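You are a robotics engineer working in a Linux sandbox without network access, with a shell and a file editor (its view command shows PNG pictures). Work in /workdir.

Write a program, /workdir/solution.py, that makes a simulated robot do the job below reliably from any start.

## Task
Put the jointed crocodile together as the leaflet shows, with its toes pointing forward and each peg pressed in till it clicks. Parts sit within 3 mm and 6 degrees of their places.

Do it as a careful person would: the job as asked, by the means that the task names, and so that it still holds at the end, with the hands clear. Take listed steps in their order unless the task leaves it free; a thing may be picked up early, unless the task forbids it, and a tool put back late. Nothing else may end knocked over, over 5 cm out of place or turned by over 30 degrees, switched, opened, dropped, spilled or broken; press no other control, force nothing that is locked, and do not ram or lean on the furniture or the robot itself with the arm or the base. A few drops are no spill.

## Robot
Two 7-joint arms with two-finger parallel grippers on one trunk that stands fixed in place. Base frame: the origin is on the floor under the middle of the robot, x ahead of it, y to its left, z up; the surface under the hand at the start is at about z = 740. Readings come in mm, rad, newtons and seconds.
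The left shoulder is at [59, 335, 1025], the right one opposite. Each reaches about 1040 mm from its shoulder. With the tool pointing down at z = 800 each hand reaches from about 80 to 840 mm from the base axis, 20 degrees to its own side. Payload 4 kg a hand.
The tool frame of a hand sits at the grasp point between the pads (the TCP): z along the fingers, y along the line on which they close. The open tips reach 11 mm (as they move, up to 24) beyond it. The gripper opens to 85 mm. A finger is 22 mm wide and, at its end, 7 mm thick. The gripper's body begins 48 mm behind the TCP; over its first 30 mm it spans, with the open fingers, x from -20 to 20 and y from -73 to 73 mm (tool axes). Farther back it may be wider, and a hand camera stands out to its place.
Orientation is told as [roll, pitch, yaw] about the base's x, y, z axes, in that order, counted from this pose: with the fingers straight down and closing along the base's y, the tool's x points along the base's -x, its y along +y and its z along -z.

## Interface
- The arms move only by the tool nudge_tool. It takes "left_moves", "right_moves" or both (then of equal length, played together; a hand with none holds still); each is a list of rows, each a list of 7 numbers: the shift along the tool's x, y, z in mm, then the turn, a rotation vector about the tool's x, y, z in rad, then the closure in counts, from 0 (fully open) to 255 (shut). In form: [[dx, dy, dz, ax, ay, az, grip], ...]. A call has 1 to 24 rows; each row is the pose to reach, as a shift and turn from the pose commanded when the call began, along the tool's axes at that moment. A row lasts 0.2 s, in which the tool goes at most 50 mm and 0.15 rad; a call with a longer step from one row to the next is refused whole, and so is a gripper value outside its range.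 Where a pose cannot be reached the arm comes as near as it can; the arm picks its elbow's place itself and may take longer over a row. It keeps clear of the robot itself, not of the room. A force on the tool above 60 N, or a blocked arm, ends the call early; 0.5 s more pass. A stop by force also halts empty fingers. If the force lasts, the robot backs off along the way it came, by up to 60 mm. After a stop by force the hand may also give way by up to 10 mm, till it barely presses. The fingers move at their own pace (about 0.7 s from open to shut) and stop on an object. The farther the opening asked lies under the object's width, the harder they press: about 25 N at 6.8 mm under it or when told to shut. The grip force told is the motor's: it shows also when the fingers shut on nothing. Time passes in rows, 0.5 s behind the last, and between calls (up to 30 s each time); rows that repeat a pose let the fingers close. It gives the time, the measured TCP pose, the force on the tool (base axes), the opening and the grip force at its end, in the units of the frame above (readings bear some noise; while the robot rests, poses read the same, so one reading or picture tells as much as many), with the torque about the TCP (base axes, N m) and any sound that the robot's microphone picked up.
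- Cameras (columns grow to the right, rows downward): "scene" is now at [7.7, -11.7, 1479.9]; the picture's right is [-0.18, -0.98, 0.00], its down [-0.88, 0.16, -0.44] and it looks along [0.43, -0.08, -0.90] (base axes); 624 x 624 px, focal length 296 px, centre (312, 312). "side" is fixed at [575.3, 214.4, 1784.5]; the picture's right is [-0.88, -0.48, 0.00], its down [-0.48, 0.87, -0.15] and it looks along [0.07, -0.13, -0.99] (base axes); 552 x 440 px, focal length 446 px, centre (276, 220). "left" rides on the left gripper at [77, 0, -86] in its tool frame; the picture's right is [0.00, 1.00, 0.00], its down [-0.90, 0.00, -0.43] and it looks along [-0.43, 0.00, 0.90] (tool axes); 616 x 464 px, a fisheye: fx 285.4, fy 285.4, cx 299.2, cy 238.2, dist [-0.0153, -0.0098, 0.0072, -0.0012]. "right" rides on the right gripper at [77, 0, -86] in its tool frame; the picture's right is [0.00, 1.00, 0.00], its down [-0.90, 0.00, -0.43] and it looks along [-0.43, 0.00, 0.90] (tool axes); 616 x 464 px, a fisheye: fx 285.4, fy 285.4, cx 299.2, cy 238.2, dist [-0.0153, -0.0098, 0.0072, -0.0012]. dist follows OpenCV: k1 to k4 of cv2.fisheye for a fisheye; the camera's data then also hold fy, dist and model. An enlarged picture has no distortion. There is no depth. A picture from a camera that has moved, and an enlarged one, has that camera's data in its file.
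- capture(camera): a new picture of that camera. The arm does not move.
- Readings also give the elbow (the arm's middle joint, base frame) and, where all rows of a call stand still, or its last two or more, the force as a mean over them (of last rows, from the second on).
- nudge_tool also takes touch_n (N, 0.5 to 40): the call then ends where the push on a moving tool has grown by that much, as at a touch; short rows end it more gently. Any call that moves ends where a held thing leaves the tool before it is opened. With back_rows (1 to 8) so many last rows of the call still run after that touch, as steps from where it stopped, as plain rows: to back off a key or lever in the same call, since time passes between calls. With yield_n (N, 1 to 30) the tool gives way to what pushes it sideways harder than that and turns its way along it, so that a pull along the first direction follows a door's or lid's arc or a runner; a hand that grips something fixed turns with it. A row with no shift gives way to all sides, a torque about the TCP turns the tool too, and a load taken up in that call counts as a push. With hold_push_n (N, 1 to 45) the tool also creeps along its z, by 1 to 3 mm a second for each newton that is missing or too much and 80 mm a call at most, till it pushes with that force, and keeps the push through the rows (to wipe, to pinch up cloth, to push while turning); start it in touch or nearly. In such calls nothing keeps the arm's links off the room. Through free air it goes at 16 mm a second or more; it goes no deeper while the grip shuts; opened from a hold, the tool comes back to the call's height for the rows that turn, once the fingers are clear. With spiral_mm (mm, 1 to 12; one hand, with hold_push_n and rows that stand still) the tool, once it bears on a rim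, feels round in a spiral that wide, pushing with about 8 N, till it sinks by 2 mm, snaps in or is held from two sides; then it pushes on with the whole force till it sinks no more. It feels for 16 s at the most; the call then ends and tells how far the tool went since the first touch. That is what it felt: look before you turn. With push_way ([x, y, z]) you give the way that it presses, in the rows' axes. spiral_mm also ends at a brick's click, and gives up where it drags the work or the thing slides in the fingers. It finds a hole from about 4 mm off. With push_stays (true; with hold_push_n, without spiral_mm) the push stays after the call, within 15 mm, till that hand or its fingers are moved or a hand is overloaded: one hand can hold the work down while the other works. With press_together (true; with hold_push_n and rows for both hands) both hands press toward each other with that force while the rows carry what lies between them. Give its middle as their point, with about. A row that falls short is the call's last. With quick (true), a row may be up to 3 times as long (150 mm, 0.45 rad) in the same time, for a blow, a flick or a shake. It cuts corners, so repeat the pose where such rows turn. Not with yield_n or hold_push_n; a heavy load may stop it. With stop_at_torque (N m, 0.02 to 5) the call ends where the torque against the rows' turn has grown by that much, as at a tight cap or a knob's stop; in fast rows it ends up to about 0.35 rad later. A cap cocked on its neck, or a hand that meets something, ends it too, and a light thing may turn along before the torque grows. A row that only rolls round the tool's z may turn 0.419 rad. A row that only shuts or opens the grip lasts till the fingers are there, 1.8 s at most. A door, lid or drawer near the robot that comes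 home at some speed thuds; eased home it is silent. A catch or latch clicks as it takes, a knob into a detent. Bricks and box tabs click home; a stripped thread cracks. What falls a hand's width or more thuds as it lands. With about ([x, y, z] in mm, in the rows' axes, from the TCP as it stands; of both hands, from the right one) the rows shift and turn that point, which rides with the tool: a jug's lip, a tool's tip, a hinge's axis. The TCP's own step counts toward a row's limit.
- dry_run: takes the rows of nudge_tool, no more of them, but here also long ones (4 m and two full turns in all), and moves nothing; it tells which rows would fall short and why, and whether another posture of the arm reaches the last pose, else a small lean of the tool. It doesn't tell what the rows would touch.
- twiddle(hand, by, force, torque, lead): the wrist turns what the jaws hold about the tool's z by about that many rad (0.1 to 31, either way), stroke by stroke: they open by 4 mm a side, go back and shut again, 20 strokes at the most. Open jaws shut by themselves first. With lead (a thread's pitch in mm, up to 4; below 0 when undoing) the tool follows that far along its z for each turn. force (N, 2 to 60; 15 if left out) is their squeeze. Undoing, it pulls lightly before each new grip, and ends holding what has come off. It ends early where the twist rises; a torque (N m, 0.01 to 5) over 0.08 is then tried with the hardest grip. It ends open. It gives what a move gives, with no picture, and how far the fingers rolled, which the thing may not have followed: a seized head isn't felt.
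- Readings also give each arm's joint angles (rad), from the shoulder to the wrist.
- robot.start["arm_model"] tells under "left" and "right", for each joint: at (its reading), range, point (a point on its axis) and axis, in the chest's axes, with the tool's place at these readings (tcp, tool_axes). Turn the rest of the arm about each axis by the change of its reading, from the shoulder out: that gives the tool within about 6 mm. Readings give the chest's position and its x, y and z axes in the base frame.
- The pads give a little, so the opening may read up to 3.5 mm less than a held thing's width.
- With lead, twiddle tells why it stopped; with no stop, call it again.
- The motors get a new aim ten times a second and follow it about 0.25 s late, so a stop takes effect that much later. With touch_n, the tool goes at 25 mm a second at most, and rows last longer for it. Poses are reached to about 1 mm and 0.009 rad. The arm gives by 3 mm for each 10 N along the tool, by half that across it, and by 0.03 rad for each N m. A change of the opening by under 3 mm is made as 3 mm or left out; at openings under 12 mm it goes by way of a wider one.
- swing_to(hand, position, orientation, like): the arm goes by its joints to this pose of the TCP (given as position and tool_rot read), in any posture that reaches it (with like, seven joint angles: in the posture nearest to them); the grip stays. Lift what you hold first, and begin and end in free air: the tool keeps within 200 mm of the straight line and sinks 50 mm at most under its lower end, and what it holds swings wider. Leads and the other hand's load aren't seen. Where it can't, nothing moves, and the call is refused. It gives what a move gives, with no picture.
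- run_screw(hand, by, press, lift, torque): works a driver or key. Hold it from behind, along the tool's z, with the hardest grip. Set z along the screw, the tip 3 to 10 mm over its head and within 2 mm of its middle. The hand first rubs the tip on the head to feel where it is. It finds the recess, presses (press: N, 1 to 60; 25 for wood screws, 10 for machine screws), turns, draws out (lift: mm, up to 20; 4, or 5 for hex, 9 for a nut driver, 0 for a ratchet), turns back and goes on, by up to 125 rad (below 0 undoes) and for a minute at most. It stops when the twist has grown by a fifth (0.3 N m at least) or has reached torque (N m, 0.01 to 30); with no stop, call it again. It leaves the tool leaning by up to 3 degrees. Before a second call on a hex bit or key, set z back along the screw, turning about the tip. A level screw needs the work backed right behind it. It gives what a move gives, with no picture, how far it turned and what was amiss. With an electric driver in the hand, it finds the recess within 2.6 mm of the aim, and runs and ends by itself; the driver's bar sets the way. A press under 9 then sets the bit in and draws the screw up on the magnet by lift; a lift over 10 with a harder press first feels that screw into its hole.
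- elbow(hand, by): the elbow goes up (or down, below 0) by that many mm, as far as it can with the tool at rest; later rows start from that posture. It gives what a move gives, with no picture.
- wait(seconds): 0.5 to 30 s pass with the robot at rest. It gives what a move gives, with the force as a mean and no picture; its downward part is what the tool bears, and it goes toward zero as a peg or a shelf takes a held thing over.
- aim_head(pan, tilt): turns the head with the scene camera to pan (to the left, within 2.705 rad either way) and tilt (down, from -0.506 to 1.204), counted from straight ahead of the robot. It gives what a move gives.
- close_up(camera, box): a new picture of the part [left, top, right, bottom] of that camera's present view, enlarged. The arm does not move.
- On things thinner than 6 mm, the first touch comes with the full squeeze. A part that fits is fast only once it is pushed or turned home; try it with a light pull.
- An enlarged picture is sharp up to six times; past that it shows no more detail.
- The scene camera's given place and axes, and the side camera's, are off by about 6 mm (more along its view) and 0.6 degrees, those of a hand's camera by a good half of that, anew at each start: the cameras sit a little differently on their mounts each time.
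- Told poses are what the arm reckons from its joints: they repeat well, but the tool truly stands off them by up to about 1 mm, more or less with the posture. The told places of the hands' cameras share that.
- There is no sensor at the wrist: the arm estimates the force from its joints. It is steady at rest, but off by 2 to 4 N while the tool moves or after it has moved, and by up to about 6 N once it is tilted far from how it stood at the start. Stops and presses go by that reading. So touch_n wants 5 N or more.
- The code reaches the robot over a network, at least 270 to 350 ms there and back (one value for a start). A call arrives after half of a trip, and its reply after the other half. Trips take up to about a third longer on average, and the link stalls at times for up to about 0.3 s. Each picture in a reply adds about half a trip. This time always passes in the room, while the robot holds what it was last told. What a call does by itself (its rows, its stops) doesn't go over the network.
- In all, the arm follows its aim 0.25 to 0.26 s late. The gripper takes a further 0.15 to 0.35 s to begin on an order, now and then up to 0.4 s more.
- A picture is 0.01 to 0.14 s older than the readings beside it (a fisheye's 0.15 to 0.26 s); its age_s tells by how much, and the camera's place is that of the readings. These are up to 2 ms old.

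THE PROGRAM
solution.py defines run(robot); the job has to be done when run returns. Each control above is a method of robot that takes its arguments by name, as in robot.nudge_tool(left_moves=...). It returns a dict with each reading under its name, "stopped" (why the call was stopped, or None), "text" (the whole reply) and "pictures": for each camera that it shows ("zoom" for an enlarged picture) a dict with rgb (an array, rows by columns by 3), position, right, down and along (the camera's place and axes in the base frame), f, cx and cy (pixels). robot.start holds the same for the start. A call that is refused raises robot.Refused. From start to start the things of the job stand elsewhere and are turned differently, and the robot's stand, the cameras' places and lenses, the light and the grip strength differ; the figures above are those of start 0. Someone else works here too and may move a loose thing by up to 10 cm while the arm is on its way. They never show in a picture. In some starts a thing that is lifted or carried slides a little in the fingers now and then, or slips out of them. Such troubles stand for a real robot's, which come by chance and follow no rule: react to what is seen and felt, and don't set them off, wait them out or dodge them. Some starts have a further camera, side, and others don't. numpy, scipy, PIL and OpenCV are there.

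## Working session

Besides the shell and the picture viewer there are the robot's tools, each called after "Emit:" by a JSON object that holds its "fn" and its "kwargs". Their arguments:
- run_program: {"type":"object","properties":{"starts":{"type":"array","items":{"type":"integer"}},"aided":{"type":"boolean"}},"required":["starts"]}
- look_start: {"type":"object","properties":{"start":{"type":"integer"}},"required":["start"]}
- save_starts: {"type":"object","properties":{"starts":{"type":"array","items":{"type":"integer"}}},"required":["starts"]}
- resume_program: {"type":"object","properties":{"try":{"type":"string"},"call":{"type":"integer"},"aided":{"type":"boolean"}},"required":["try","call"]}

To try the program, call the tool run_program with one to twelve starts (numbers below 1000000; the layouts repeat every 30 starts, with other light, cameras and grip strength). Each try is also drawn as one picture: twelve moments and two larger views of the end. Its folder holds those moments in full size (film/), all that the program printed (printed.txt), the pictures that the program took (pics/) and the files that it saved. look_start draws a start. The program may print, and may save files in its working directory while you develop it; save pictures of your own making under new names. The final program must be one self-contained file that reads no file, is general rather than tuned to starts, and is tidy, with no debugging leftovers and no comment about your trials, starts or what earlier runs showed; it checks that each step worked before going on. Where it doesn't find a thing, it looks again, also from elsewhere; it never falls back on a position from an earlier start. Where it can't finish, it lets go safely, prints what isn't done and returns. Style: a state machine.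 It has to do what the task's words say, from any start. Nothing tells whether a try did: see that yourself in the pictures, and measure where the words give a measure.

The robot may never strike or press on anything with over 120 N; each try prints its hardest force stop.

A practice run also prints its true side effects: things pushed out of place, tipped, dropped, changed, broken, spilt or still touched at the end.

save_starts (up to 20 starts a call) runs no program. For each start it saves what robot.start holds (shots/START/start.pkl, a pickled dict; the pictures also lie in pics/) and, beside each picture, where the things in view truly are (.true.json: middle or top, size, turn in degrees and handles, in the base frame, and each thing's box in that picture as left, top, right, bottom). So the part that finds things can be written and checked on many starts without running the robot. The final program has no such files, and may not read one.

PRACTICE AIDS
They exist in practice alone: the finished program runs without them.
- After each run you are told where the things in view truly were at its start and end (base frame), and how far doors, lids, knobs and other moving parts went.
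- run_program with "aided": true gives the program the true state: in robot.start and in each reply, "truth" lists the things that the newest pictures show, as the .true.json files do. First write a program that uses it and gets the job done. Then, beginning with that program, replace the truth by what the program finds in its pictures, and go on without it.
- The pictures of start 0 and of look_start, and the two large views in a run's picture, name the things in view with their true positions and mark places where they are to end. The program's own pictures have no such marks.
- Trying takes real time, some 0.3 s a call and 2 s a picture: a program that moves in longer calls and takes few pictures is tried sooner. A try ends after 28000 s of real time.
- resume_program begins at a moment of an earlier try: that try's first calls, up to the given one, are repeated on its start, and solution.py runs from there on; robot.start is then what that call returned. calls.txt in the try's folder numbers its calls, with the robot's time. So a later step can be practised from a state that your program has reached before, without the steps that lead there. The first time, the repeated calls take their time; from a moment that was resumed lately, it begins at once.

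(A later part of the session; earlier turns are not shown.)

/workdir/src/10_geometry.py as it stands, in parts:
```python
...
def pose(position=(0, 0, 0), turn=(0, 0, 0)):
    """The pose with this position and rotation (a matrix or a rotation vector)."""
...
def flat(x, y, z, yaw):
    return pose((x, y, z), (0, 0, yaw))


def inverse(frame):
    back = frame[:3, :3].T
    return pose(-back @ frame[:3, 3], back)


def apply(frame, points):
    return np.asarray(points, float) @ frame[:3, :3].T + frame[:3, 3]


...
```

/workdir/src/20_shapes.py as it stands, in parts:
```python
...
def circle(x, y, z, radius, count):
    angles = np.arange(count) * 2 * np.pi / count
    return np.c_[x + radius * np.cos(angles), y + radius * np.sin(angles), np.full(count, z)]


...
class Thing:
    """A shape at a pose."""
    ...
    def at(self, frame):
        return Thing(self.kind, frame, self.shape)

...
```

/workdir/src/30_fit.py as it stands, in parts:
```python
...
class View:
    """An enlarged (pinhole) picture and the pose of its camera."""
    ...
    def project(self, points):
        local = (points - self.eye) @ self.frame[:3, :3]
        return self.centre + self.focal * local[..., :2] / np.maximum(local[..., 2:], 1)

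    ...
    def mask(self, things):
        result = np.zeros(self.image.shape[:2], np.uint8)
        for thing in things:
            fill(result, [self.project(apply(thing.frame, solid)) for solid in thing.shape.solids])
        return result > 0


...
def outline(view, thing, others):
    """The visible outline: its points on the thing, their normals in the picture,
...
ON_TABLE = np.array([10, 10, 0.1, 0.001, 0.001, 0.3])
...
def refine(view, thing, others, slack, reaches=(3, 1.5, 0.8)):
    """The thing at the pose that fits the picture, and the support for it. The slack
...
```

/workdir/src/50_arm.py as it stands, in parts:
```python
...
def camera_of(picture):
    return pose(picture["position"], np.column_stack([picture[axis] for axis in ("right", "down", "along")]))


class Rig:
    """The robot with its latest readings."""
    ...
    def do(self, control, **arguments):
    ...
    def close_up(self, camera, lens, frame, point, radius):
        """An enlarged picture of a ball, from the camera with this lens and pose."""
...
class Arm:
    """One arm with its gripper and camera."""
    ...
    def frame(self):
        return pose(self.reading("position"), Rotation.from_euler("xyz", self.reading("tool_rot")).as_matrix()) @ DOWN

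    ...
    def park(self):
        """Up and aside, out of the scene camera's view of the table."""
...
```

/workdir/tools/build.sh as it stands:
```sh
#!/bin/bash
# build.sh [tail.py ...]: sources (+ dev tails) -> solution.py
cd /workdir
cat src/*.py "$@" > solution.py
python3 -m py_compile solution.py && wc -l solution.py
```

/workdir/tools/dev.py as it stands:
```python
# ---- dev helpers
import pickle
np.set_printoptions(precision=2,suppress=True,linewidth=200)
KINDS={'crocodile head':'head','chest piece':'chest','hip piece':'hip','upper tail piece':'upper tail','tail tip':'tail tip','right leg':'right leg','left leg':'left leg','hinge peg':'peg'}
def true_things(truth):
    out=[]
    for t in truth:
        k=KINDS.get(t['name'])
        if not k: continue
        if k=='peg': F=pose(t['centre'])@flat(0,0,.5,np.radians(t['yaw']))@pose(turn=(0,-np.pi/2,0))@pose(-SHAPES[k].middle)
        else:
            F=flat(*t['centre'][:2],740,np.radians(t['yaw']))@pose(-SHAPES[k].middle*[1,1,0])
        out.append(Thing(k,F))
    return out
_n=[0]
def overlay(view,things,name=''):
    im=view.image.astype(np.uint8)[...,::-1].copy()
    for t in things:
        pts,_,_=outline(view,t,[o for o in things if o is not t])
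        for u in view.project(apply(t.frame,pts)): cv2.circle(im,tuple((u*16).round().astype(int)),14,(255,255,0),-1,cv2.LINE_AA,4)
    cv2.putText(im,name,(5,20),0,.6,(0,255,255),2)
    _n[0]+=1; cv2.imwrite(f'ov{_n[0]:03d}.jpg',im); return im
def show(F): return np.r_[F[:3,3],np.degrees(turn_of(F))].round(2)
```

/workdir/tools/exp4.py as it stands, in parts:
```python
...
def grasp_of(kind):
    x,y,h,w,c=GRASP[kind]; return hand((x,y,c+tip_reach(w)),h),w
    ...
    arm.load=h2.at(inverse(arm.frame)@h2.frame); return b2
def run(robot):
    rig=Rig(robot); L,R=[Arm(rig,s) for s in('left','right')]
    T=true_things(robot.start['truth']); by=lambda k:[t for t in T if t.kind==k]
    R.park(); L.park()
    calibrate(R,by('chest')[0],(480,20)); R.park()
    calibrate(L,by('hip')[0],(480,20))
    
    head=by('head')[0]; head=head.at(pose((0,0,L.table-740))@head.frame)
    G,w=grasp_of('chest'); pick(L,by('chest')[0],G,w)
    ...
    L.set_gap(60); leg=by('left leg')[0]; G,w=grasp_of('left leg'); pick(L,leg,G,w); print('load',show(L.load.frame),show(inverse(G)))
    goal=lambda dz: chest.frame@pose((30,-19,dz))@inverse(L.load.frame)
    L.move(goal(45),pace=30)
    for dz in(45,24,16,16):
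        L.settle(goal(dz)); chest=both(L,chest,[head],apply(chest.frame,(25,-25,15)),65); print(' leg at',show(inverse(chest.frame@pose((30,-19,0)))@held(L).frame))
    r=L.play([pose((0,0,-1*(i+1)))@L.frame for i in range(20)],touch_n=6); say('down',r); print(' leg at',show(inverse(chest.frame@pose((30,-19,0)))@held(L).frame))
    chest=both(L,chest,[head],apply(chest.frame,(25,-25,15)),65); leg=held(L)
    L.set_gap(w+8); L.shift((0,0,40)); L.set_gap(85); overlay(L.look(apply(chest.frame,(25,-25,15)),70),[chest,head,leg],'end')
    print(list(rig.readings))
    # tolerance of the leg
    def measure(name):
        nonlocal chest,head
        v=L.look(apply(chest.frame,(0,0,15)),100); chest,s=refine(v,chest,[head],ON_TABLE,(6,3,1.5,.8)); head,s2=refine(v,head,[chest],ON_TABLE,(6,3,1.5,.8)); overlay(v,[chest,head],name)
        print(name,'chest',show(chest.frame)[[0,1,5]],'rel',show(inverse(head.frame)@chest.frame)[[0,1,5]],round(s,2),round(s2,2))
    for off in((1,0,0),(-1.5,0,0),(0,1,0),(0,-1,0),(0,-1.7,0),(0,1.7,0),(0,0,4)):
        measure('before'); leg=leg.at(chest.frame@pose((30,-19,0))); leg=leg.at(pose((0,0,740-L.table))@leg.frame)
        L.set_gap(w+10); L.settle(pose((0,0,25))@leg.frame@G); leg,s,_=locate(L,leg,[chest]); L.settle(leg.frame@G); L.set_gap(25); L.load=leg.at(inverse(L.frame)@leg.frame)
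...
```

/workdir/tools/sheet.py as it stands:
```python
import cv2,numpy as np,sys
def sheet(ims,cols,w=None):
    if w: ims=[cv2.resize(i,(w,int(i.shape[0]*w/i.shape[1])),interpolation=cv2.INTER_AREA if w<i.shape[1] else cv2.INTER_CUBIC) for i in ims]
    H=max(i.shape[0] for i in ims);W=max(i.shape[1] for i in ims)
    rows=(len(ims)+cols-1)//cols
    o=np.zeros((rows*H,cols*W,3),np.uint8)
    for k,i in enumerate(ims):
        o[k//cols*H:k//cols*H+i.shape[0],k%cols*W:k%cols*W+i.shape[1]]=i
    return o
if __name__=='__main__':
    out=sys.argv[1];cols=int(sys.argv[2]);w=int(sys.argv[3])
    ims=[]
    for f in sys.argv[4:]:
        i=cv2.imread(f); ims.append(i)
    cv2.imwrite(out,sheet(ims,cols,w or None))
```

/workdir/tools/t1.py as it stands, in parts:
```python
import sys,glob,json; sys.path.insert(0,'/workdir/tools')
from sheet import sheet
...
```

Emit:
{"fn": "resume_program", "kwargs": {"try": "014_start25", "call": 143}}

```text
start 25: the program crashed; ended at 252 s after 0 calls; force stops 0; side effects: none; picture: runs/016_start25/film.png
truly, at the start (base frame, mm): crocodile head middle [378.0, 279.0, 752.0], turned -72.0 degrees; chest piece middle [334.0, -164.0, 752.0], turned 159.0 degrees; hip piece middle [394.0, 103.0, 752.0], turned 60.0 degrees; upper tail piece middle [518.0, 241.0, 752.0], turned 90.0 degrees; tail tip middle [443.0, -51.0, 752.0], turned -54.0 degrees; right leg middle [521.0, -51.0, 750.0], turned 0.0 degrees; left leg middle [616.0, 89.0, 750.0], turned -93.0 degrees; right leg middle [602.0, -93.0, 750.0], turned 61.0 degrees; left leg middle [431.0, -146.0, 750.0], turned 111.0 degrees; hinge peg middle [621.0, -169.0, 746.0], turned 38.0 degrees; hinge peg middle [316.0, 19.0, 746.0], turned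 -107.0 degrees; hinge peg middle [602.0, -18.0, 746.0], turned -73.0 degrees; hinge peg middle [322.0, -241.0, 746.0], turned 126.0 degrees; jointed crocodile leaflet middle [849.0, 124.0, 873.0], turned -95.0 degrees; top frame middle [649.0, 565.0, 747.0], turned -87.0 degrees
truly, at the end (base frame, mm): crocodile head middle [380.0, 278.0, 752.0], turned -73.0 degrees; chest piece middle [400.0, 211.0, 752.0], turned -74.0 degrees; hip piece middle [394.0, 103.0, 752.0], turned 60.0 degrees; upper tail piece middle [518.0, 241.0, 752.0], turned 90.0 degrees; tail tip middle [443.0, -51.0, 752.0], turned -54.0 degrees; right leg middle [521.0, -51.0, 750.0], turned 0.0 degrees; left leg middle [357.0, 199.0, 750.0], turned -73.0 degrees; right leg middle [602.0, -93.0, 750.0], turned 61.0 degrees; left leg middle [431.0, -146.0, 750.0], turned 111.0 degrees; hinge peg middle [621.0, -169.0, 746.0], turned 38.0 degrees; hinge peg middle [392.0, 238.0, 760.0], turned -66.0 degrees; hinge peg middle [602.0, -18.0, 746.0], turned -73.0 degrees; hinge peg middle [322.0, -241.0, 746.0], turned 126.0 degrees
Traceback (most recent call last):
KeyError: 'run'
```

```bash
cd /workdir && grep -E "OFFSET|before|^a |pushed|stopped|depth|peg in" $(ls -d runs/016*)/log.txt | cut -c1-700
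```

```text
grep: runs/016_start25/log.txt: No such file or directory
```

```bash
cd /workdir && python3 - <<'E' && tools/build.sh tools/dev.py tools/exp5.py
s=open('tools/exp4.py').read()
mounts=[l for l in open('runs/013_start25/printed.txt') if l.startswith('[[')][0].strip().replace(']] [[',']], [[')
pre=s[:s.index('def run(robot):')]; post=s[s.index('    print(list(rig.readings))'):]
mid=f'''import builtins
_log=open('log.txt','w')
def print(*a): builtins.print(*a,file=_log,flush=True)
def run(robot):
    rig=Rig(robot); robot.start['pictures']={{s:robot.capture(camera=s)['pictures'][s] for s in('left','right')}}
    L,R=[Arm(rig,s) for s in('left','right')]; L.mount,R.mount=np.array([{mounts}]); L.table=740.2
    head=Thing('head',flat(392.5,238,740.2,np.radians(-73))); chest=Thing('chest',flat(392.5,238,740.2,np.radians(-74))); leg=Thing('left leg',np.eye(4)); G,w=grasp_of('left leg')
    goal=lambda dz: chest.frame@pose((30,-19,dz))@inverse(L.load.frame)
'''
open('tools/exp5.py','w').write(pre+mid+post)
E
```

```text
691 solution.py
```

Emit:
{"fn": "resume_program", "kwargs": {"try": "014_start25", "call": 143}}

```text
start 25: the program ran to its end; ended at 458 s after 146 calls; force stops 0; side effects: none; picture: runs/017_start25/film.png
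truly, at the start (base frame, mm): crocodile head middle [378.0, 279.0, 752.0], turned -72.0 degrees; chest piece middle [334.0, -164.0, 752.0], turned 159.0 degrees; hip piece middle [394.0, 103.0, 752.0], turned 60.0 degrees; upper tail piece middle [518.0, 241.0, 752.0], turned 90.0 degrees; tail tip middle [443.0, -51.0, 752.0], turned -54.0 degrees; right leg middle [521.0, -51.0, 750.0], turned 0.0 degrees; left leg middle [616.0, 89.0, 750.0], turned -93.0 degrees; right leg middle [602.0, -93.0, 750.0], turned 61.0 degrees; left leg middle [431.0, -146.0, 750.0], turned 111.0 degrees; hinge peg middle [621.0, -169.0, 746.0], turned 38.0 degrees; hinge peg middle [316.0, 19.0, 746.0], turned -107.0 degrees; hinge peg middle [602.0, -18.0, 746.0], turned -73.0 degrees; hinge peg middle [322.0, -241.0, 746.0], turned 126.0 degrees; jointed crocodile leaflet middle [849.0, 124.0, 873.0], turned -95.0 degrees; top frame middle [649.0, 565.0, 747.0], turned -87.0 degrees
truly, at the end (base frame, mm): crocodile head middle [377.0, 277.0, 752.0], turned -66.0 degrees; chest piece middle [402.0, 212.0, 752.0], turned -72.0 degrees; hip piece middle [394.0, 103.0, 752.0], turned 60.0 degrees; upper tail piece middle [518.0, 241.0, 752.0], turned 90.0 degrees; tail tip middle [443.0, -51.0, 752.0], turned -54.0 degrees; right leg middle [521.0, -51.0, 750.0], turned 0.0 degrees; left leg middle [359.0, 197.0, 750.0], turned -68.0 degrees; right leg middle [602.0, -93.0, 750.0], turned 61.0 degrees; left leg middle [431.0, -146.0, 750.0], turned 111.0 degrees; hinge peg middle [621.0, -169.0, 746.0], turned 38.0 degrees; hinge peg middle [394.0, 238.0, 760.0], turned -60.0 degrees; hinge peg middle [602.0, -18.0, 746.0], turned -73.0 degrees; hinge peg middle [322.0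, -241.0, 746.0], turned 126.0 degrees
```

```bash
cd /workdir && grep -E "OFFSET|before|^a |pushed|stopped|depth|peg in" $(ls -d runs/017*)/log.txt | cut -c1-700
```

```text
['stopped', 'text', 't', 'left_position', 'left_tool_rot', 'left_contact_force', 'left_moment', 'left_finger_gap', 'left_gripper_force', 'left_joint angles', 'left_elbow', 'right_position', 'right_tool_rot', 'right_contact_force', 'right_moment', 'right_finger_gap', 'right_gripper_force', 'right_joint angles', 'right_elbow', 'chest position', 'chest axes', 'head pan, tilt', '1.90 times; it has an f, cx and cy of its own', 'pictures', 'arm_model']
before chest [392.58 238.55 -73.84] rel [ 0.22  0.48 -1.69] 0.87 0.88
OFFSET (1, 0, 0) [ 0.85  0.01 -0.15] height 11.49
before chest [393.23 238.39 -72.61] rel [ 0.38  0.46 -0.86] 0.87 0.88
OFFSET (-1.5, 0, 0) [-1.76 -0.   -0.12] height 10.83
before chest [393.33 239.01 -71.94] rel [-0.    0.39 -0.66] 0.88 0.85
OFFSET (0, 1, 0) [-0.58  0.13  0.06] height 0.33
before chest [394.   239.2  -71.85] rel [-0.04  0.46 -0.73] 0.88 0.88
OFFSET (0, -1, 0) [ 0.11 -0.63 -0.09] height 0.13
before chest [393.35 238.94 -71.31] rel [ 0.45 -0.11 -0.21] 0.87 0.93
OFFSET (0, -1.7, 0) [ 0.33 -1.23 -0.05] height 0.35
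before chest [392.55 237.91 -71.81] rel [ 0.57 -0.14  0.1 ] 0.88 0.93
OFFSET (0, 1.7, 0) [-0.58  0.77  0.06] height -0.16
before chest [393.41 238.74 -71.98] rel [ 0.15  0.58 -0.38] 0.86 0.93
OFFSET (0, 0, 4) [-0.19  0.25  3.95] height -0.49
a chest [394.01 239.31 -71.79] rel [-0.17  0.41 -0.74] 0.87 0.94
pushed chest [394.05 239.23 -71.78] rel [-0.32  0.13 -6.22] 0.87 0.9
```

```bash
cd /workdir
cat > tools/exp3.py <<'E'
import pickle
def run(robot):
    rig=Rig(robot); arms=[Arm(rig,s) for s in('left','right')]
    for a in arms: a.park()
    rig.do('aim_head',pan=0,tilt=0.95)
    lens=rig.do('capture',camera='scene')['pictures']['scene']
    out=[lens,rig.close_up('scene',lens,camera_of(lens),(600,0,740),560)]
    for x in(370,620,870):
        for y in(-360,-120,120,360):
            out.append(rig.close_up('scene',lens,camera_of(lens),(x,y,740),185))
    pickle.dump(out,open('survey.pkl','wb'))
E
tools/build.sh tools/exp3.py
```

```text
617 solution.py
```

Emit:
{"fn": "run_program", "kwargs": {"starts": [0,2,5,7,11,14,18,19,23,27]}}

```text
start 0: the program ran to its end; ended at 23 s after 19 calls; force stops 0; side effects: none; picture: runs/018_start0/film.png
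truly, at the start (base frame, mm): crocodile head middle [587.0, 18.0, 752.0], turned -126.0 degrees; chest piece middle [431.0, 28.0, 752.0], turned -146.0 degrees; hip piece middle [585.0, 179.0, 752.0], turned -136.0 degrees; upper tail piece middle [715.0, 209.0, 752.0], turned -113.0 degrees; tail tip middle [364.0, -82.0, 752.0], turned 86.0 degrees; right leg middle [701.0, -91.0, 750.0], turned -126.0 degrees; left leg middle [645.0, -161.0, 750.0], turned -112.0 degrees; right leg middle [601.0, -239.0, 750.0], turned -144.0 degrees; left leg middle [723.0, 107.0, 750.0], turned 150.0 degrees; hinge peg middle [489.0, -55.0, 746.0], turned 11.0 degrees; hinge peg middle [524.0, -215.0, 746.0], turned -107.0 degrees; hinge peg middle [629.0, -64.0, 746.0], turned 117.0 degrees; hinge peg middle [440.0, -322.0, 746.0], turned -6.0 degrees; jointed crocodile leaflet middle [879.0, -259.0, 873.0], turned -146.0 degrees
truly, at the end (base frame, mm): crocodile head middle [587.0, 18.0, 752.0], turned -126.0 degrees; chest piece middle [431.0, 28.0, 752.0], turned -146.0 degrees; hip piece middle [585.0, 179.0, 752.0], turned -136.0 degrees; upper tail piece middle [715.0, 209.0, 752.0], turned -113.0 degrees; tail tip middle [364.0, -82.0, 752.0], turned 86.0 degrees; right leg middle [701.0, -91.0, 750.0], turned -126.0 degrees; left leg middle [645.0, -161.0, 750.0], turned -112.0 degrees; right leg middle [601.0, -239.0, 750.0], turned -144.0 degrees; left leg middle [723.0, 107.0, 750.0], turned 150.0 degrees; hinge peg middle [489.0, -55.0, 746.0], turned 11.0 degrees; hinge peg middle [524.0, -215.0, 746.0], turned -107.0 degrees; hinge peg middle [629.0, -64.0, 746.0], turned 117.0 degrees; hinge peg middle [440.0, -322.0, 746.0], turned -6.0 degrees

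start 2: the program ran to its end; ended at 23 s after 19 calls; force stops 0; side effects: none; picture: runs/018_start2/film.png
truly, at the start (base frame, mm): crocodile head middle [686.0, 25.0, 752.0], turned 150.0 degrees; chest piece middle [423.0, -25.0, 752.0], turned 71.0 degrees; hip piece middle [555.0, -35.0, 752.0], turned -134.0 degrees; upper tail piece middle [832.0, 47.0, 752.0], turned 134.0 degrees; tail tip middle [600.0, 129.0, 752.0], turned 110.0 degrees; right leg middle [692.0, 212.0, 750.0], turned 74.0 degrees; left leg middle [619.0, -152.0, 750.0], turned -53.0 degrees; right leg middle [910.0, 6.0, 750.0], turned -141.0 degrees; left leg middle [566.0, -288.0, 750.0], turned -39.0 degrees; hinge peg middle [305.0, -140.0, 746.0], turned -65.0 degrees; hinge peg middle [509.0, -189.0, 746.0], turned 140.0 degrees; hinge peg middle [735.0, -170.0, 746.0], turned -32.0 degrees; hinge peg middle [504.0, -247.0, 746.0], turned -70.0 degrees
truly, at the end (base frame, mm): crocodile head middle [686.0, 25.0, 752.0], turned 150.0 degrees; chest piece middle [423.0, -25.0, 752.0], turned 71.0 degrees; hip piece middle [555.0, -35.0, 752.0], turned -134.0 degrees; upper tail piece middle [832.0, 47.0, 752.0], turned 134.0 degrees; tail tip middle [600.0, 129.0, 752.0], turned 110.0 degrees; right leg middle [692.0, 212.0, 750.0], turned 74.0 degrees; left leg middle [619.0, -152.0, 750.0], turned -53.0 degrees; right leg middle [910.0, 6.0, 750.0], turned -141.0 degrees; left leg middle [566.0, -288.0, 750.0], turned -39.0 degrees; hinge peg middle [305.0, -140.0, 746.0], turned -65.0 degrees; hinge peg middle [509.0, -189.0, 746.0], turned 140.0 degrees; hinge peg middle [735.0, -170.0, 746.0], turned -32.0 degrees; hinge peg middle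 [504.0, -247.0, 746.0], turned -70.0 degrees

start 5: the program ran to its end; ended at 24 s after 19 calls; force stops 0; side effects: none; picture: runs/018_start5/film.png
truly, at the start (base frame, mm): crocodile head middle [478.0, -33.0, 752.0], turned 157.0 degrees; chest piece middle [365.0, -84.0, 752.0], turned -61.0 degrees; hip piece middle [630.0, 100.0, 752.0], turned 155.0 degrees; upper tail piece middle [856.0, 56.0, 752.0], turned 50.0 degrees; tail tip middle [560.0, -133.0, 752.0], turned 147.0 degrees; right leg middle [750.0, 209.0, 750.0], turned -175.0 degrees; left leg middle [525.0, -223.0, 750.0], turned 129.0 degrees; right leg middle [689.0, -233.0, 750.0], turned -139.0 degrees; left leg middle [686.0, -54.0, 750.0], turned 7.0 degrees; hinge peg middle [445.0, -151.0, 746.0], turned -96.0 degrees; hinge peg middle [640.0, -402.0, 746.0], turned 171.0 degrees; hinge peg middle [417.0, -193.0, 746.0], turned 132.0 degrees; hinge peg middle [624.0, -199.0, 746.0], turned 108.0 degrees; jointed crocodile leaflet middle [912.0, -286.0, 873.0], turned -130.0 degrees
truly, at the end (base frame, mm): crocodile head middle [478.0, -33.0, 752.0], turned 157.0 degrees; chest piece middle [365.0, -84.0, 752.0], turned -61.0 degrees; hip piece middle [630.0, 100.0, 752.0], turned 155.0 degrees; upper tail piece middle [856.0, 56.0, 752.0], turned 50.0 degrees; tail tip middle [560.0, -133.0, 752.0], turned 147.0 degrees; right leg middle [750.0, 209.0, 750.0], turned -175.0 degrees; left leg middle [525.0, -223.0, 750.0], turned 129.0 degrees; right leg middle [689.0, -233.0, 750.0], turned -139.0 degrees; left leg middle [686.0, -54.0, 750.0], turned 7.0 degrees; hinge peg middle [445.0, -151.0, 746.0], turned -96.0 degrees; hinge peg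 middle [640.0, -402.0, 746.0], turned 171.0 degrees; hinge peg middle [417.0, -193.0, 746.0], turned 132.0 degrees; hinge peg middle [624.0, -199.0, 746.0], turned 108.0 degrees

start 7: the program ran to its end; ended at 22 s after 19 calls; force stops 0; side effects: none; picture: runs/018_start7/film.png
truly, at the start (base frame, mm): crocodile head middle [583.0, 68.0, 752.0], turned 121.0 degrees; chest piece middle [504.0, -18.0, 752.0], turned -38.0 degrees; hip piece middle [506.0, 159.0, 752.0], turned 142.0 degrees; upper tail piece middle [580.0, 257.0, 752.0], turned 123.0 degrees; tail tip middle [636.0, -94.0, 752.0], turned -11.0 degrees; right leg middle [733.0, 169.0, 750.0], turned 133.0 degrees; left leg middle [306.0, -25.0, 750.0], turned 14.0 degrees; right leg middle [393.0, -52.0, 750.0], turned -48.0 degrees; left leg middle [732.0, -7.0, 750.0], turned 9.0 degrees; hinge peg middle [448.0, 94.0, 746.0], turned 98.0 degrees; hinge peg middle [432.0, 23.0, 746.0], turned 153.0 degrees; hinge peg middle [559.0, -146.0, 746.0], turned -91.0 degrees; hinge peg middle [371.0, 33.0, 746.0], turned -32.0 degrees
truly, at the end (base frame, mm): crocodile head middle [583.0, 68.0, 752.0], turned 121.0 degrees; chest piece middle [504.0, -18.0, 752.0], turned -38.0 degrees; hip piece middle [506.0, 159.0, 752.0], turned 142.0 degrees; upper tail piece middle [580.0, 257.0, 752.0], turned 123.0 degrees; tail tip middle [636.0, -94.0, 752.0], turned -11.0 degrees; right leg middle [733.0, 169.0, 750.0], turned 133.0 degrees; left leg middle [306.0, -25.0, 750.0], turned 14.0 degrees; right leg middle [393.0, -52.0, 750.0], turned -48.0 degrees; left leg middle [732.0, -7.0, 750.0], turned 9.0 degrees; hinge peg middle [448.0, 94.0, 746.0],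 turned 98.0 degrees; hinge peg middle [432.0, 23.0, 746.0], turned 153.0 degrees; hinge peg middle [559.0, -146.0, 746.0], turned -91.0 degrees; hinge peg middle [371.0, 33.0, 746.0], turned -32.0 degrees

start 11: the program ran to its end; ended at 22 s after 19 calls; force stops 0; side effects: none; picture: runs/018_start11/film.png
truly, at the start (base frame, mm): crocodile head middle [634.0, 215.0, 752.0], turned -100.0 degrees; chest piece middle [616.0, 2.0, 752.0], turned 92.0 degrees; hip piece middle [549.0, 123.0, 752.0], turned -92.0 degrees; upper tail piece middle [480.0, 236.0, 752.0], turned -9.0 degrees; tail tip middle [412.0, -44.0, 752.0], turned -50.0 degrees; right leg middle [755.0, 59.0, 750.0], turned -41.0 degrees; left leg middle [684.0, -130.0, 750.0], turned -135.0 degrees; right leg middle [479.0, 66.0, 750.0], turned -144.0 degrees; left leg middle [861.0, 75.0, 750.0], turned -135.0 degrees; hinge peg middle [614.0, -143.0, 746.0], turned -93.0 degrees; hinge peg middle [509.0, -145.0, 746.0], turned -160.0 degrees; hinge peg middle [444.0, 6.0, 746.0], turned -168.0 degrees; hinge peg middle [394.0, 134.0, 746.0], turned -112.0 degrees
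truly, at the end (base frame, mm): crocodile head middle [634.0, 215.0, 752.0], turned -100.0 degrees; chest piece middle [616.0, 2.0, 752.0], turned 92.0 degrees; hip piece middle [549.0, 123.0, 752.0], turned -92.0 degrees; upper tail piece middle [480.0, 236.0, 752.0], turned -9.0 degrees; tail tip middle [412.0, -44.0, 752.0], turned -50.0 degrees; right leg middle [755.0, 59.0, 750.0], turned -41.0 degrees; left leg middle [684.0, -130.0, 750.0], turned -135.0 degrees; right leg middle [479.0, 66.0, 750.0], turned -144.0 degrees; left leg middle [861.0, 75.0, 750.0], turned -135.0 degrees; hinge peg middle [614.0, -143.0, 746.0], turned -93.0 degrees; hinge peg middle [509.0, -145.0, 746.0], turned -160.0 degrees; hinge peg middle [444.0, 6.0, 746.0], turned -168.0 degrees; hinge peg middle [394.0, 134.0, 746.0], turned -112.0 degrees

start 14: the program ran to its end; ended at 22 s after 19 calls; force stops 0; side effects: none; picture: runs/018_start14/film.png
truly, at the start (base frame, mm): crocodile head middle [719.0, -40.0, 752.0], turned 1.0 degrees; chest piece middle [431.0, 79.0, 752.0], turned -27.0 degrees; hip piece middle [562.0, 170.0, 752.0], turned -173.0 degrees; upper tail piece middle [804.0, 42.0, 752.0], turned -173.0 degrees; tail tip middle [615.0, -101.0, 752.0], turned 148.0 degrees; right leg middle [539.0, -18.0, 750.0], turned 13.0 degrees; left leg middle [661.0, 220.0, 750.0], turned -176.0 degrees; right leg middle [583.0, -268.0, 750.0], turned -18.0 degrees; left leg middle [658.0, 89.0, 750.0], turned 119.0 degrees; hinge peg middle [456.0, -20.0, 746.0], turned -19.0 degrees; hinge peg middle [557.0, 65.0, 746.0], turned 154.0 degrees; hinge peg middle [566.0, -184.0, 746.0], turned -108.0 degrees; hinge peg middle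 [666.0, -215.0, 746.0], turned 29.0 degrees; jointed crocodile leaflet middle [880.0, -202.0, 873.0], turned -131.0 degrees
truly, at the end (base frame, mm): crocodile head middle [719.0, -40.0, 752.0], turned 1.0 degrees; chest piece middle [431.0, 79.0, 752.0], turned -27.0 degrees; hip piece middle [562.0, 170.0, 752.0], turned -173.0 degrees; upper tail piece middle [804.0, 42.0, 752.0], turned -173.0 degrees; tail tip middle [615.0, -101.0, 752.0], turned 148.0 degrees; right leg middle [539.0, -18.0, 750.0], turned 13.0 degrees; left leg middle [661.0, 220.0, 750.0], turned -176.0 degrees; right leg middle [583.0, -268.0, 750.0], turned -18.0 degrees; left leg middle [658.0, 89.0, 750.0], turned 119.0 degrees; hinge peg middle [456.0, -20.0, 746.0], turned -19.0 degrees; hinge peg middle [557.0, 65.0, 746.0], turned 154.0 degrees; hinge peg middle [566.0, -184.0, 746.0], turned -108.0 degrees; hinge peg middle [666.0, -215.0, 746.0], turned 29.0 degrees

start 18: the program ran to its end; ended at 24 s after 19 calls; force stops 0; side effects: none; picture: runs/018_start18/film.png
truly, at the start (base frame, mm): crocodile head middle [665.0, 6.0, 752.0], turned -146.0 degrees; chest piece middle [705.0, 326.0, 752.0], turned -87.0 degrees; hip piece middle [649.0, 138.0, 752.0], turned 86.0 degrees; upper tail piece middle [870.0, 181.0, 752.0], turned -166.0 degrees; tail tip middle [344.0, 4.0, 752.0], turned 57.0 degrees; right leg middle [820.0, 73.0, 750.0], turned 126.0 degrees; left leg middle [641.0, -160.0, 750.0], turned -127.0 degrees; right leg middle [549.0, -96.0, 750.0], turned 69.0 degrees; left leg middle [549.0, 198.0, 750.0], turned -129.0 degrees; hinge peg middle [412.0, 90.0, 746.0], turned 36.0 degrees; hinge peg middle [495.0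, -33.0, 746.0], turned 150.0 degrees; hinge peg middle [296.0, 58.0, 746.0], turned 171.0 degrees; hinge peg middle [538.0, 122.0, 746.0], turned -12.0 degrees
truly, at the end (base frame, mm): crocodile head middle [665.0, 6.0, 752.0], turned -146.0 degrees; chest piece middle [705.0, 326.0, 752.0], turned -87.0 degrees; hip piece middle [649.0, 138.0, 752.0], turned 86.0 degrees; upper tail piece middle [870.0, 181.0, 752.0], turned -166.0 degrees; tail tip middle [344.0, 4.0, 752.0], turned 57.0 degrees; right leg middle [820.0, 73.0, 750.0], turned 126.0 degrees; left leg middle [641.0, -160.0, 750.0], turned -127.0 degrees; right leg middle [549.0, -96.0, 750.0], turned 69.0 degrees; left leg middle [549.0, 198.0, 750.0], turned -129.0 degrees; hinge peg middle [412.0, 90.0, 746.0], turned 36.0 degrees; hinge peg middle [495.0, -33.0, 746.0], turned 150.0 degrees; hinge peg middle [296.0, 58.0, 746.0], turned 171.0 degrees; hinge peg middle [538.0, 122.0, 746.0], turned -12.0 degrees

start 19: the program ran to its end; ended at 24 s after 19 calls; force stops 0; side effects: none; picture: runs/018_start19/film.png
truly, at the start (base frame, mm): crocodile head middle [550.0, 185.0, 752.0], turned 167.0 degrees; chest piece middle [320.0, -32.0, 752.0], turned -50.0 degrees; hip piece middle [557.0, -40.0, 752.0], turned 122.0 degrees; upper tail piece middle [300.0, 87.0, 752.0], turned 68.0 degrees; tail tip middle [422.0, -107.0, 752.0], turned 62.0 degrees; right leg middle [382.0, 197.0, 750.0], turned 152.0 degrees; left leg middle [520.0, -143.0, 750.0], turned -64.0 degrees; right leg middle [402.0, 67.0, 750.0], turned 27.0 degrees; left leg middle [496.0, 68.0, 750.0], turned -80.0 degrees; hinge peg middle [567.0, 96.0, 746.0], turned -167.0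 degrees; hinge peg middle [443.0, -201.0, 746.0], turned 23.0 degrees; hinge peg middle [303.0, -236.0, 746.0], turned 165.0 degrees; hinge peg middle [381.0, -191.0, 746.0], turned 9.0 degrees; jointed crocodile leaflet middle [732.0, -33.0, 873.0], turned -92.0 degrees
truly, at the end (base frame, mm): crocodile head middle [550.0, 185.0, 752.0], turned 167.0 degrees; chest piece middle [320.0, -32.0, 752.0], turned -50.0 degrees; hip piece middle [557.0, -40.0, 752.0], turned 122.0 degrees; upper tail piece middle [300.0, 87.0, 752.0], turned 68.0 degrees; tail tip middle [422.0, -107.0, 752.0], turned 62.0 degrees; right leg middle [382.0, 197.0, 750.0], turned 152.0 degrees; left leg middle [520.0, -143.0, 750.0], turned -64.0 degrees; right leg middle [402.0, 67.0, 750.0], turned 27.0 degrees; left leg middle [496.0, 68.0, 750.0], turned -80.0 degrees; hinge peg middle [567.0, 96.0, 746.0], turned -167.0 degrees; hinge peg middle [443.0, -201.0, 746.0], turned 23.0 degrees; hinge peg middle [303.0, -236.0, 746.0], turned 165.0 degrees; hinge peg middle [381.0, -191.0, 746.0], turned 9.0 degrees; pierced panel middle [531.0, 660.0, 797.0], turned -90.0 degrees; top frame middle [599.0, 515.0, 747.0], turned -87.0 degrees; pierced panel middle [583.0, 660.0, 797.0], turned -90.0 degrees

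start 23: the program ran to its end; ended at 22 s after 19 calls; force stops 0; side effects: none; picture: runs/018_start23/film.png
truly, at the start (base frame, mm): crocodile head middle [575.0, 141.0, 752.0], turned -103.0 degrees; chest piece middle [472.0, 47.0, 752.0], turned -123.0 degrees; hip piece middle [467.0, 167.0, 752.0], turned 42.0 degrees; upper tail piece middle [671.0, 351.0, 752.0], turned -20.0 degrees; tail tip middle [366.0, -20.0, 752.0], turned -41.0 degrees; right leg middle [669.0, 213.0, 750.0], turned -142.0 degrees; left leg middle [701.0, -101.0, 750.0], turned 140.0 degrees; right leg middle [614.0, -44.0, 750.0], turned -101.0 degrees; left leg middle [568.0, -125.0, 750.0], turned -165.0 degrees; hinge peg middle [537.0, -179.0, 746.0], turned 130.0 degrees; hinge peg middle [442.0, -73.0, 746.0], turned 6.0 degrees; hinge peg middle [308.0, -57.0, 746.0], turned -158.0 degrees; hinge peg middle [596.0, -253.0, 746.0], turned 164.0 degrees; jointed crocodile leaflet middle [896.0, -200.0, 873.0], turned -139.0 degrees
truly, at the end (base frame, mm): crocodile head middle [575.0, 141.0, 752.0], turned -103.0 degrees; chest piece middle [472.0, 47.0, 752.0], turned -123.0 degrees; hip piece middle [467.0, 167.0, 752.0], turned 42.0 degrees; upper tail piece middle [671.0, 351.0, 752.0], turned -20.0 degrees; tail tip middle [366.0, -20.0, 752.0], turned -41.0 degrees; right leg middle [669.0, 213.0, 750.0], turned -142.0 degrees; left leg middle [701.0, -101.0, 750.0], turned 140.0 degrees; right leg middle [614.0, -44.0, 750.0], turned -101.0 degrees; left leg middle [568.0, -125.0, 750.0], turned -165.0 degrees; hinge peg middle [537.0, -179.0, 746.0], turned 130.0 degrees; hinge peg middle [442.0, -73.0, 746.0], turned 6.0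 degrees; hinge peg middle [308.0, -57.0, 746.0], turned -158.0 degrees; hinge peg middle [596.0, -253.0, 746.0], turned 164.0 degrees

start 27: the program ran to its end; ended at 24 s after 19 calls; force stops 0; side effects: none; picture: runs/018_start27/film.png
truly, at the start (base frame, mm): crocodile head middle [639.0, 119.0, 752.0], turned -46.0 degrees; chest piece middle [498.0, 88.0, 752.0], turned -140.0 degrees; hip piece middle [455.0, -13.0, 752.0], turned 121.0 degrees; upper tail piece middle [603.0, 240.0, 752.0], turned -116.0 degrees; tail tip middle [352.0, 21.0, 752.0], turned -110.0 degrees; right leg middle [722.0, 43.0, 750.0], turned -143.0 degrees; left leg middle [687.0, -23.0, 750.0], turned 57.0 degrees; right leg middle [643.0, -100.0, 750.0], turned -136.0 degrees; left leg middle [559.0, -201.0, 750.0], turned -180.0 degrees; hinge peg middle [381.0, 151.0, 746.0], turned -175.0 degrees; hinge peg middle [572.0, -109.0, 746.0], turned 70.0 degrees; hinge peg middle [523.0, -130.0, 746.0], turned -12.0 degrees; hinge peg middle [604.0, 2.0, 746.0], turned -73.0 degrees; jointed crocodile leaflet middle [808.0, -210.0, 873.0], turned -142.0 degrees
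truly, at the end (base frame, mm): crocodile head middle [639.0, 119.0, 752.0], turned -46.0 degrees; chest piece middle [498.0, 88.0, 752.0], turned -140.0 degrees; hip piece middle [455.0, -13.0, 752.0], turned 121.0 degrees; upper tail piece middle [603.0, 240.0, 752.0], turned -116.0 degrees; tail tip middle [352.0, 21.0, 752.0], turned -110.0 degrees; right leg middle [722.0, 43.0, 750.0], turned -143.0 degrees; left leg middle [687.0, -23.0, 750.0], turned 57.0 degrees; right leg middle [643.0, -100.0, 750.0], turned -136.0 degrees; left leg middle [559.0, -201.0, 750.0], turned -180.0 degrees; hinge peg middle [381.0, 151.0, 746.0], turned -175.0 degrees; hinge peg middle [572.0, -109.0, 746.0], turned 70.0 degrees; hinge peg middle [523.0, -130.0, 746.0], turned -12.0 degrees; hinge peg middle [604.0, 2.0, 746.0], turned -73.0 degrees
```

```bash
cd /workdir
python3 - <<'E'
import pickle,sys,cv2,glob
sys.path.insert(0,'tools')
from sheet import sheet
ims=[pickle.load(open(f'runs/018_start{n}/survey.pkl','rb'))[1]['rgb'][...,::-1] for n in(2,5,7,11,14,18,19,23,27,0)]
cv2.imwrite('view/a.png',sheet(ims,5,400))
E
```

```text
(no output)
```

View /workdir/view/a.png

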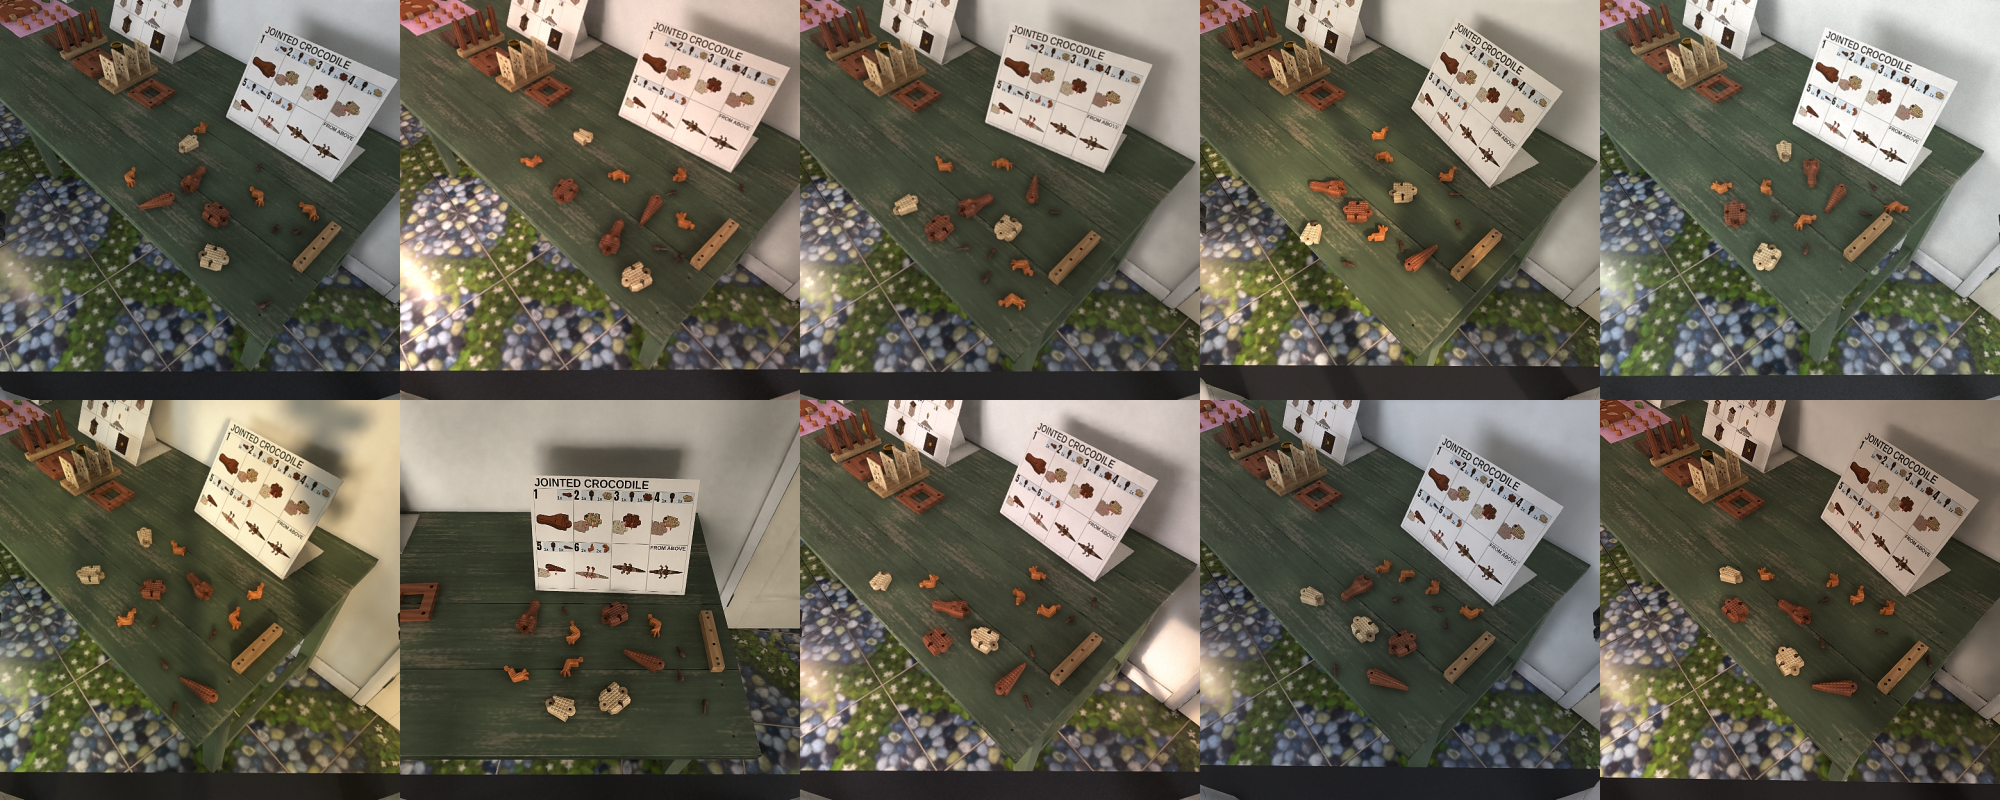

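```bash
cd /workdir && cat > tools/lib.py <<'E'
import sys,glob,json,pickle,time,os
sys.path.insert(0,'/workdir/tools')
from sheet import sheet
for f in sorted(glob.glob('/workdir/src/*.py'))+['/workdir/tools/dev.py']: exec(compile(open(f).read(),f,'exec'))
STARTS=(0,2,5,7,11,14,18,19,23,27)
def survey_of(n): return pickle.load(open(f'/workdir/runs/018_start{n}/survey.pkl','rb'))
def truth_of(n):
    seen=[]
    for f in sorted(glob.glob(f'/workdir/shots/{n%30}/pics/*.true.json')):
        for t in json.load(open(f))['things']:
            if not any(t['name']==s['name'] and t['centre']==s['centre'] for s in seen): seen.append(t)
    return true_things(seen)
def draw(view,things,name='',gamma=1):
    im=(255*(view.image/255)**gamma).astype(np.uint8)[...,::-1].copy()
    for t in things:
        pts,_,_=outline(view,t,[o for o in things if o is not t])
        for u in view.project(apply(t.frame,pts)): cv2.circle(im,tuple((u*16).round().astype(int)),12,(255,255,0),-1,cv2.LINE_AA,4)
    cv2.putText(im,name,(5,20),0,.6,(0,255,255),2); return im
E
cat > tools/t2.py <<'E'
exec(open('/workdir/tools/lib.py').read())
data=[]
for n in STARTS:
    S=survey_of(n); T=truth_of(n); views=[View(p,camera_of(p)) for p in S[2:]]
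    offs=[];got=[]
    for t in sorted(T,key=lambda t:-t.shape.radius):
        if offs: t=t.at(pose(np.median(offs,0))@t.frame)
        v=min(views,key=lambda v:np.abs(v.project(t.middle)-312).max())
        f,s=refine(v,t,[],ON_TABLE,(12,8,5,3,1.5) if len(offs)<3 else (5,3,1.5))
        if s>.6: offs.append(f.middle-t.middle+(np.median(offs,0) if offs else 0))
        got.append((t.kind,round(s,2)))
        if s>.6:
            m=v.mask([f]).astype(np.uint8); im=cv2.GaussianBlur(v.image,(0,0),1)
            ring=(cv2.dilate(m,np.ones((61,61)))>0)&~(cv2.dilate(m,np.ones((7,7)))>0)
            data.append((n,f.shape.wood,im[cv2.erode(m,np.ones((3,3)))>0],im[ring]))
    print(n,np.median(offs,0),np.ptp(offs,axis=0),[g for g in got if g[1]<.75])
pickle.dump(data,open('data/colours.pkl','wb'))
def feat(p): L=np.log(p+8); return np.c_[L[:,0]-L[:,1],L[:,1]-L[:,2],L[:,1]]
for n in STARTS:
    tab=np.median(feat(np.vstack([d[3] for d in data if d[0]==n])),0); s=f'{n} {tab} '
    for w in('red','orange','tan','dark'): s+=f'{w} {np.median(feat(np.vstack([d[2] for d in data if d[0]==n and d[1]==w])),0)-tab} '
    print(s)
im=np.zeros((500,1500,3),np.uint8); col={'red':(0,0,255),'orange':(0,160,255),'tan':(200,255,255),'dark':(255,0,200)}
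rng=np.random.default_rng(0)
for n,w,a,b in data:
    tab=np.median(feat(b),0)
    for p,c,k in((b,(0,200,0),400),(a,col[w],150)):
        F=(feat(p)-tab)[rng.integers(0,len(p),k)]
        for j,(x,y) in enumerate(((0,1),(0,2),(1,2))):
            X=np.clip(100+F[:,x]*350,0,499).astype(int)+500*j; Y=np.clip((330-F[:,y]*(350 if y==1 else 200)),0,499).astype(int); im[Y,X]=c
cv2.imwrite('view/a.png',im)
E
python3 tools/t2.py
```

```text
0 [-15.36   0.49  -0.02] [7.21 6.92 0.02] []
2 [ 5.97 -8.35  0.01] [2.58 1.35 0.01] []
5 [10.2  -1.58  0.03] [5.   5.54 0.03] []
7 [9.69 0.2  0.04] [9.42 6.2  0.03] []
11 [19.67 -9.14  0.02] [9.55 4.91 0.03] [('head', np.float64(0.22))]
14 [-2.95  6.81  0.01] [1.23 2.16 0.01] []
18 [-2.26  2.08 -0.03] [5.33 3.7  0.02] []
19 [1.05 2.74 0.03] [4.32 4.82 0.03] [('peg', np.float64(0.72))]
23 [ 7.64 -6.01  0.03] [3.76 3.51 0.02] []
27 [13.05  6.85 -0.  ] [6.38 2.66 0.01] []
0 [0.   0.3  4.34] red [ 0.6   0.09 -0.04] orange [0.61 0.33 0.21] tan [0.21 0.01 0.86] dark [ 0.4  -0.04 -0.4 ] 
2 [-0.11  0.2   4.32] red [ 0.58  0.1  -0.1 ] orange [0.61 0.35 0.2 ] tan [0.25 0.04 0.72] dark [ 0.39 -0.01 -0.39] 
5 [0.01 0.26 4.51] red [ 0.58  0.07 -0.1 ] orange [0.6  0.33 0.25] tan [0.23 0.04 0.74] dark [ 0.36 -0.07 -0.37] 
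7 [-0.05  0.24  4.45] red [ 0.56  0.06 -0.07] orange [0.59 0.31 0.25] tan [0.24 0.05 0.69] dark [ 0.35 -0.06 -0.3 ] 
11 [-0.01  0.33  4.6 ] red [0.6  0.11 0.02] orange [0.56 0.29 0.24] tan [ 0.21 -0.02  0.55] dark [ 0.42 -0.   -0.4 ] 
14 [-0.11  0.2   4.61] red [ 0.56  0.08 -0.13] orange [0.58 0.3  0.2 ] tan [0.24 0.04 0.67] dark [ 0.36 -0.02 -0.38] 
18 [-0.05  0.37  4.41] red [ 0.59  0.09 -0.1 ] orange [0.61 0.37 0.27] tan [0.24 0.03 0.59] dark [ 0.42  0.01 -0.33] 
19 [-0.05  0.28  4.45] red [ 0.57  0.07 -0.19] orange [0.58 0.32 0.3 ] tan [0.2  0.01 0.85] dark [ 0.38 -0.03 -0.31] 
23 [-0.01  0.24  4.5 ] red [0.58 0.11 0.04] orange [0.59 0.34 0.03] tan [0.21 0.02 0.74] dark [ 0.39 -0.01 -0.47] 
27 [-0.1   0.17  4.32] red [ 0.55  0.08 -0.03] orange [0.59 0.31 0.12] tan [0.23 0.04 0.69] dark [ 0.36 -0.02 -0.35] 
```

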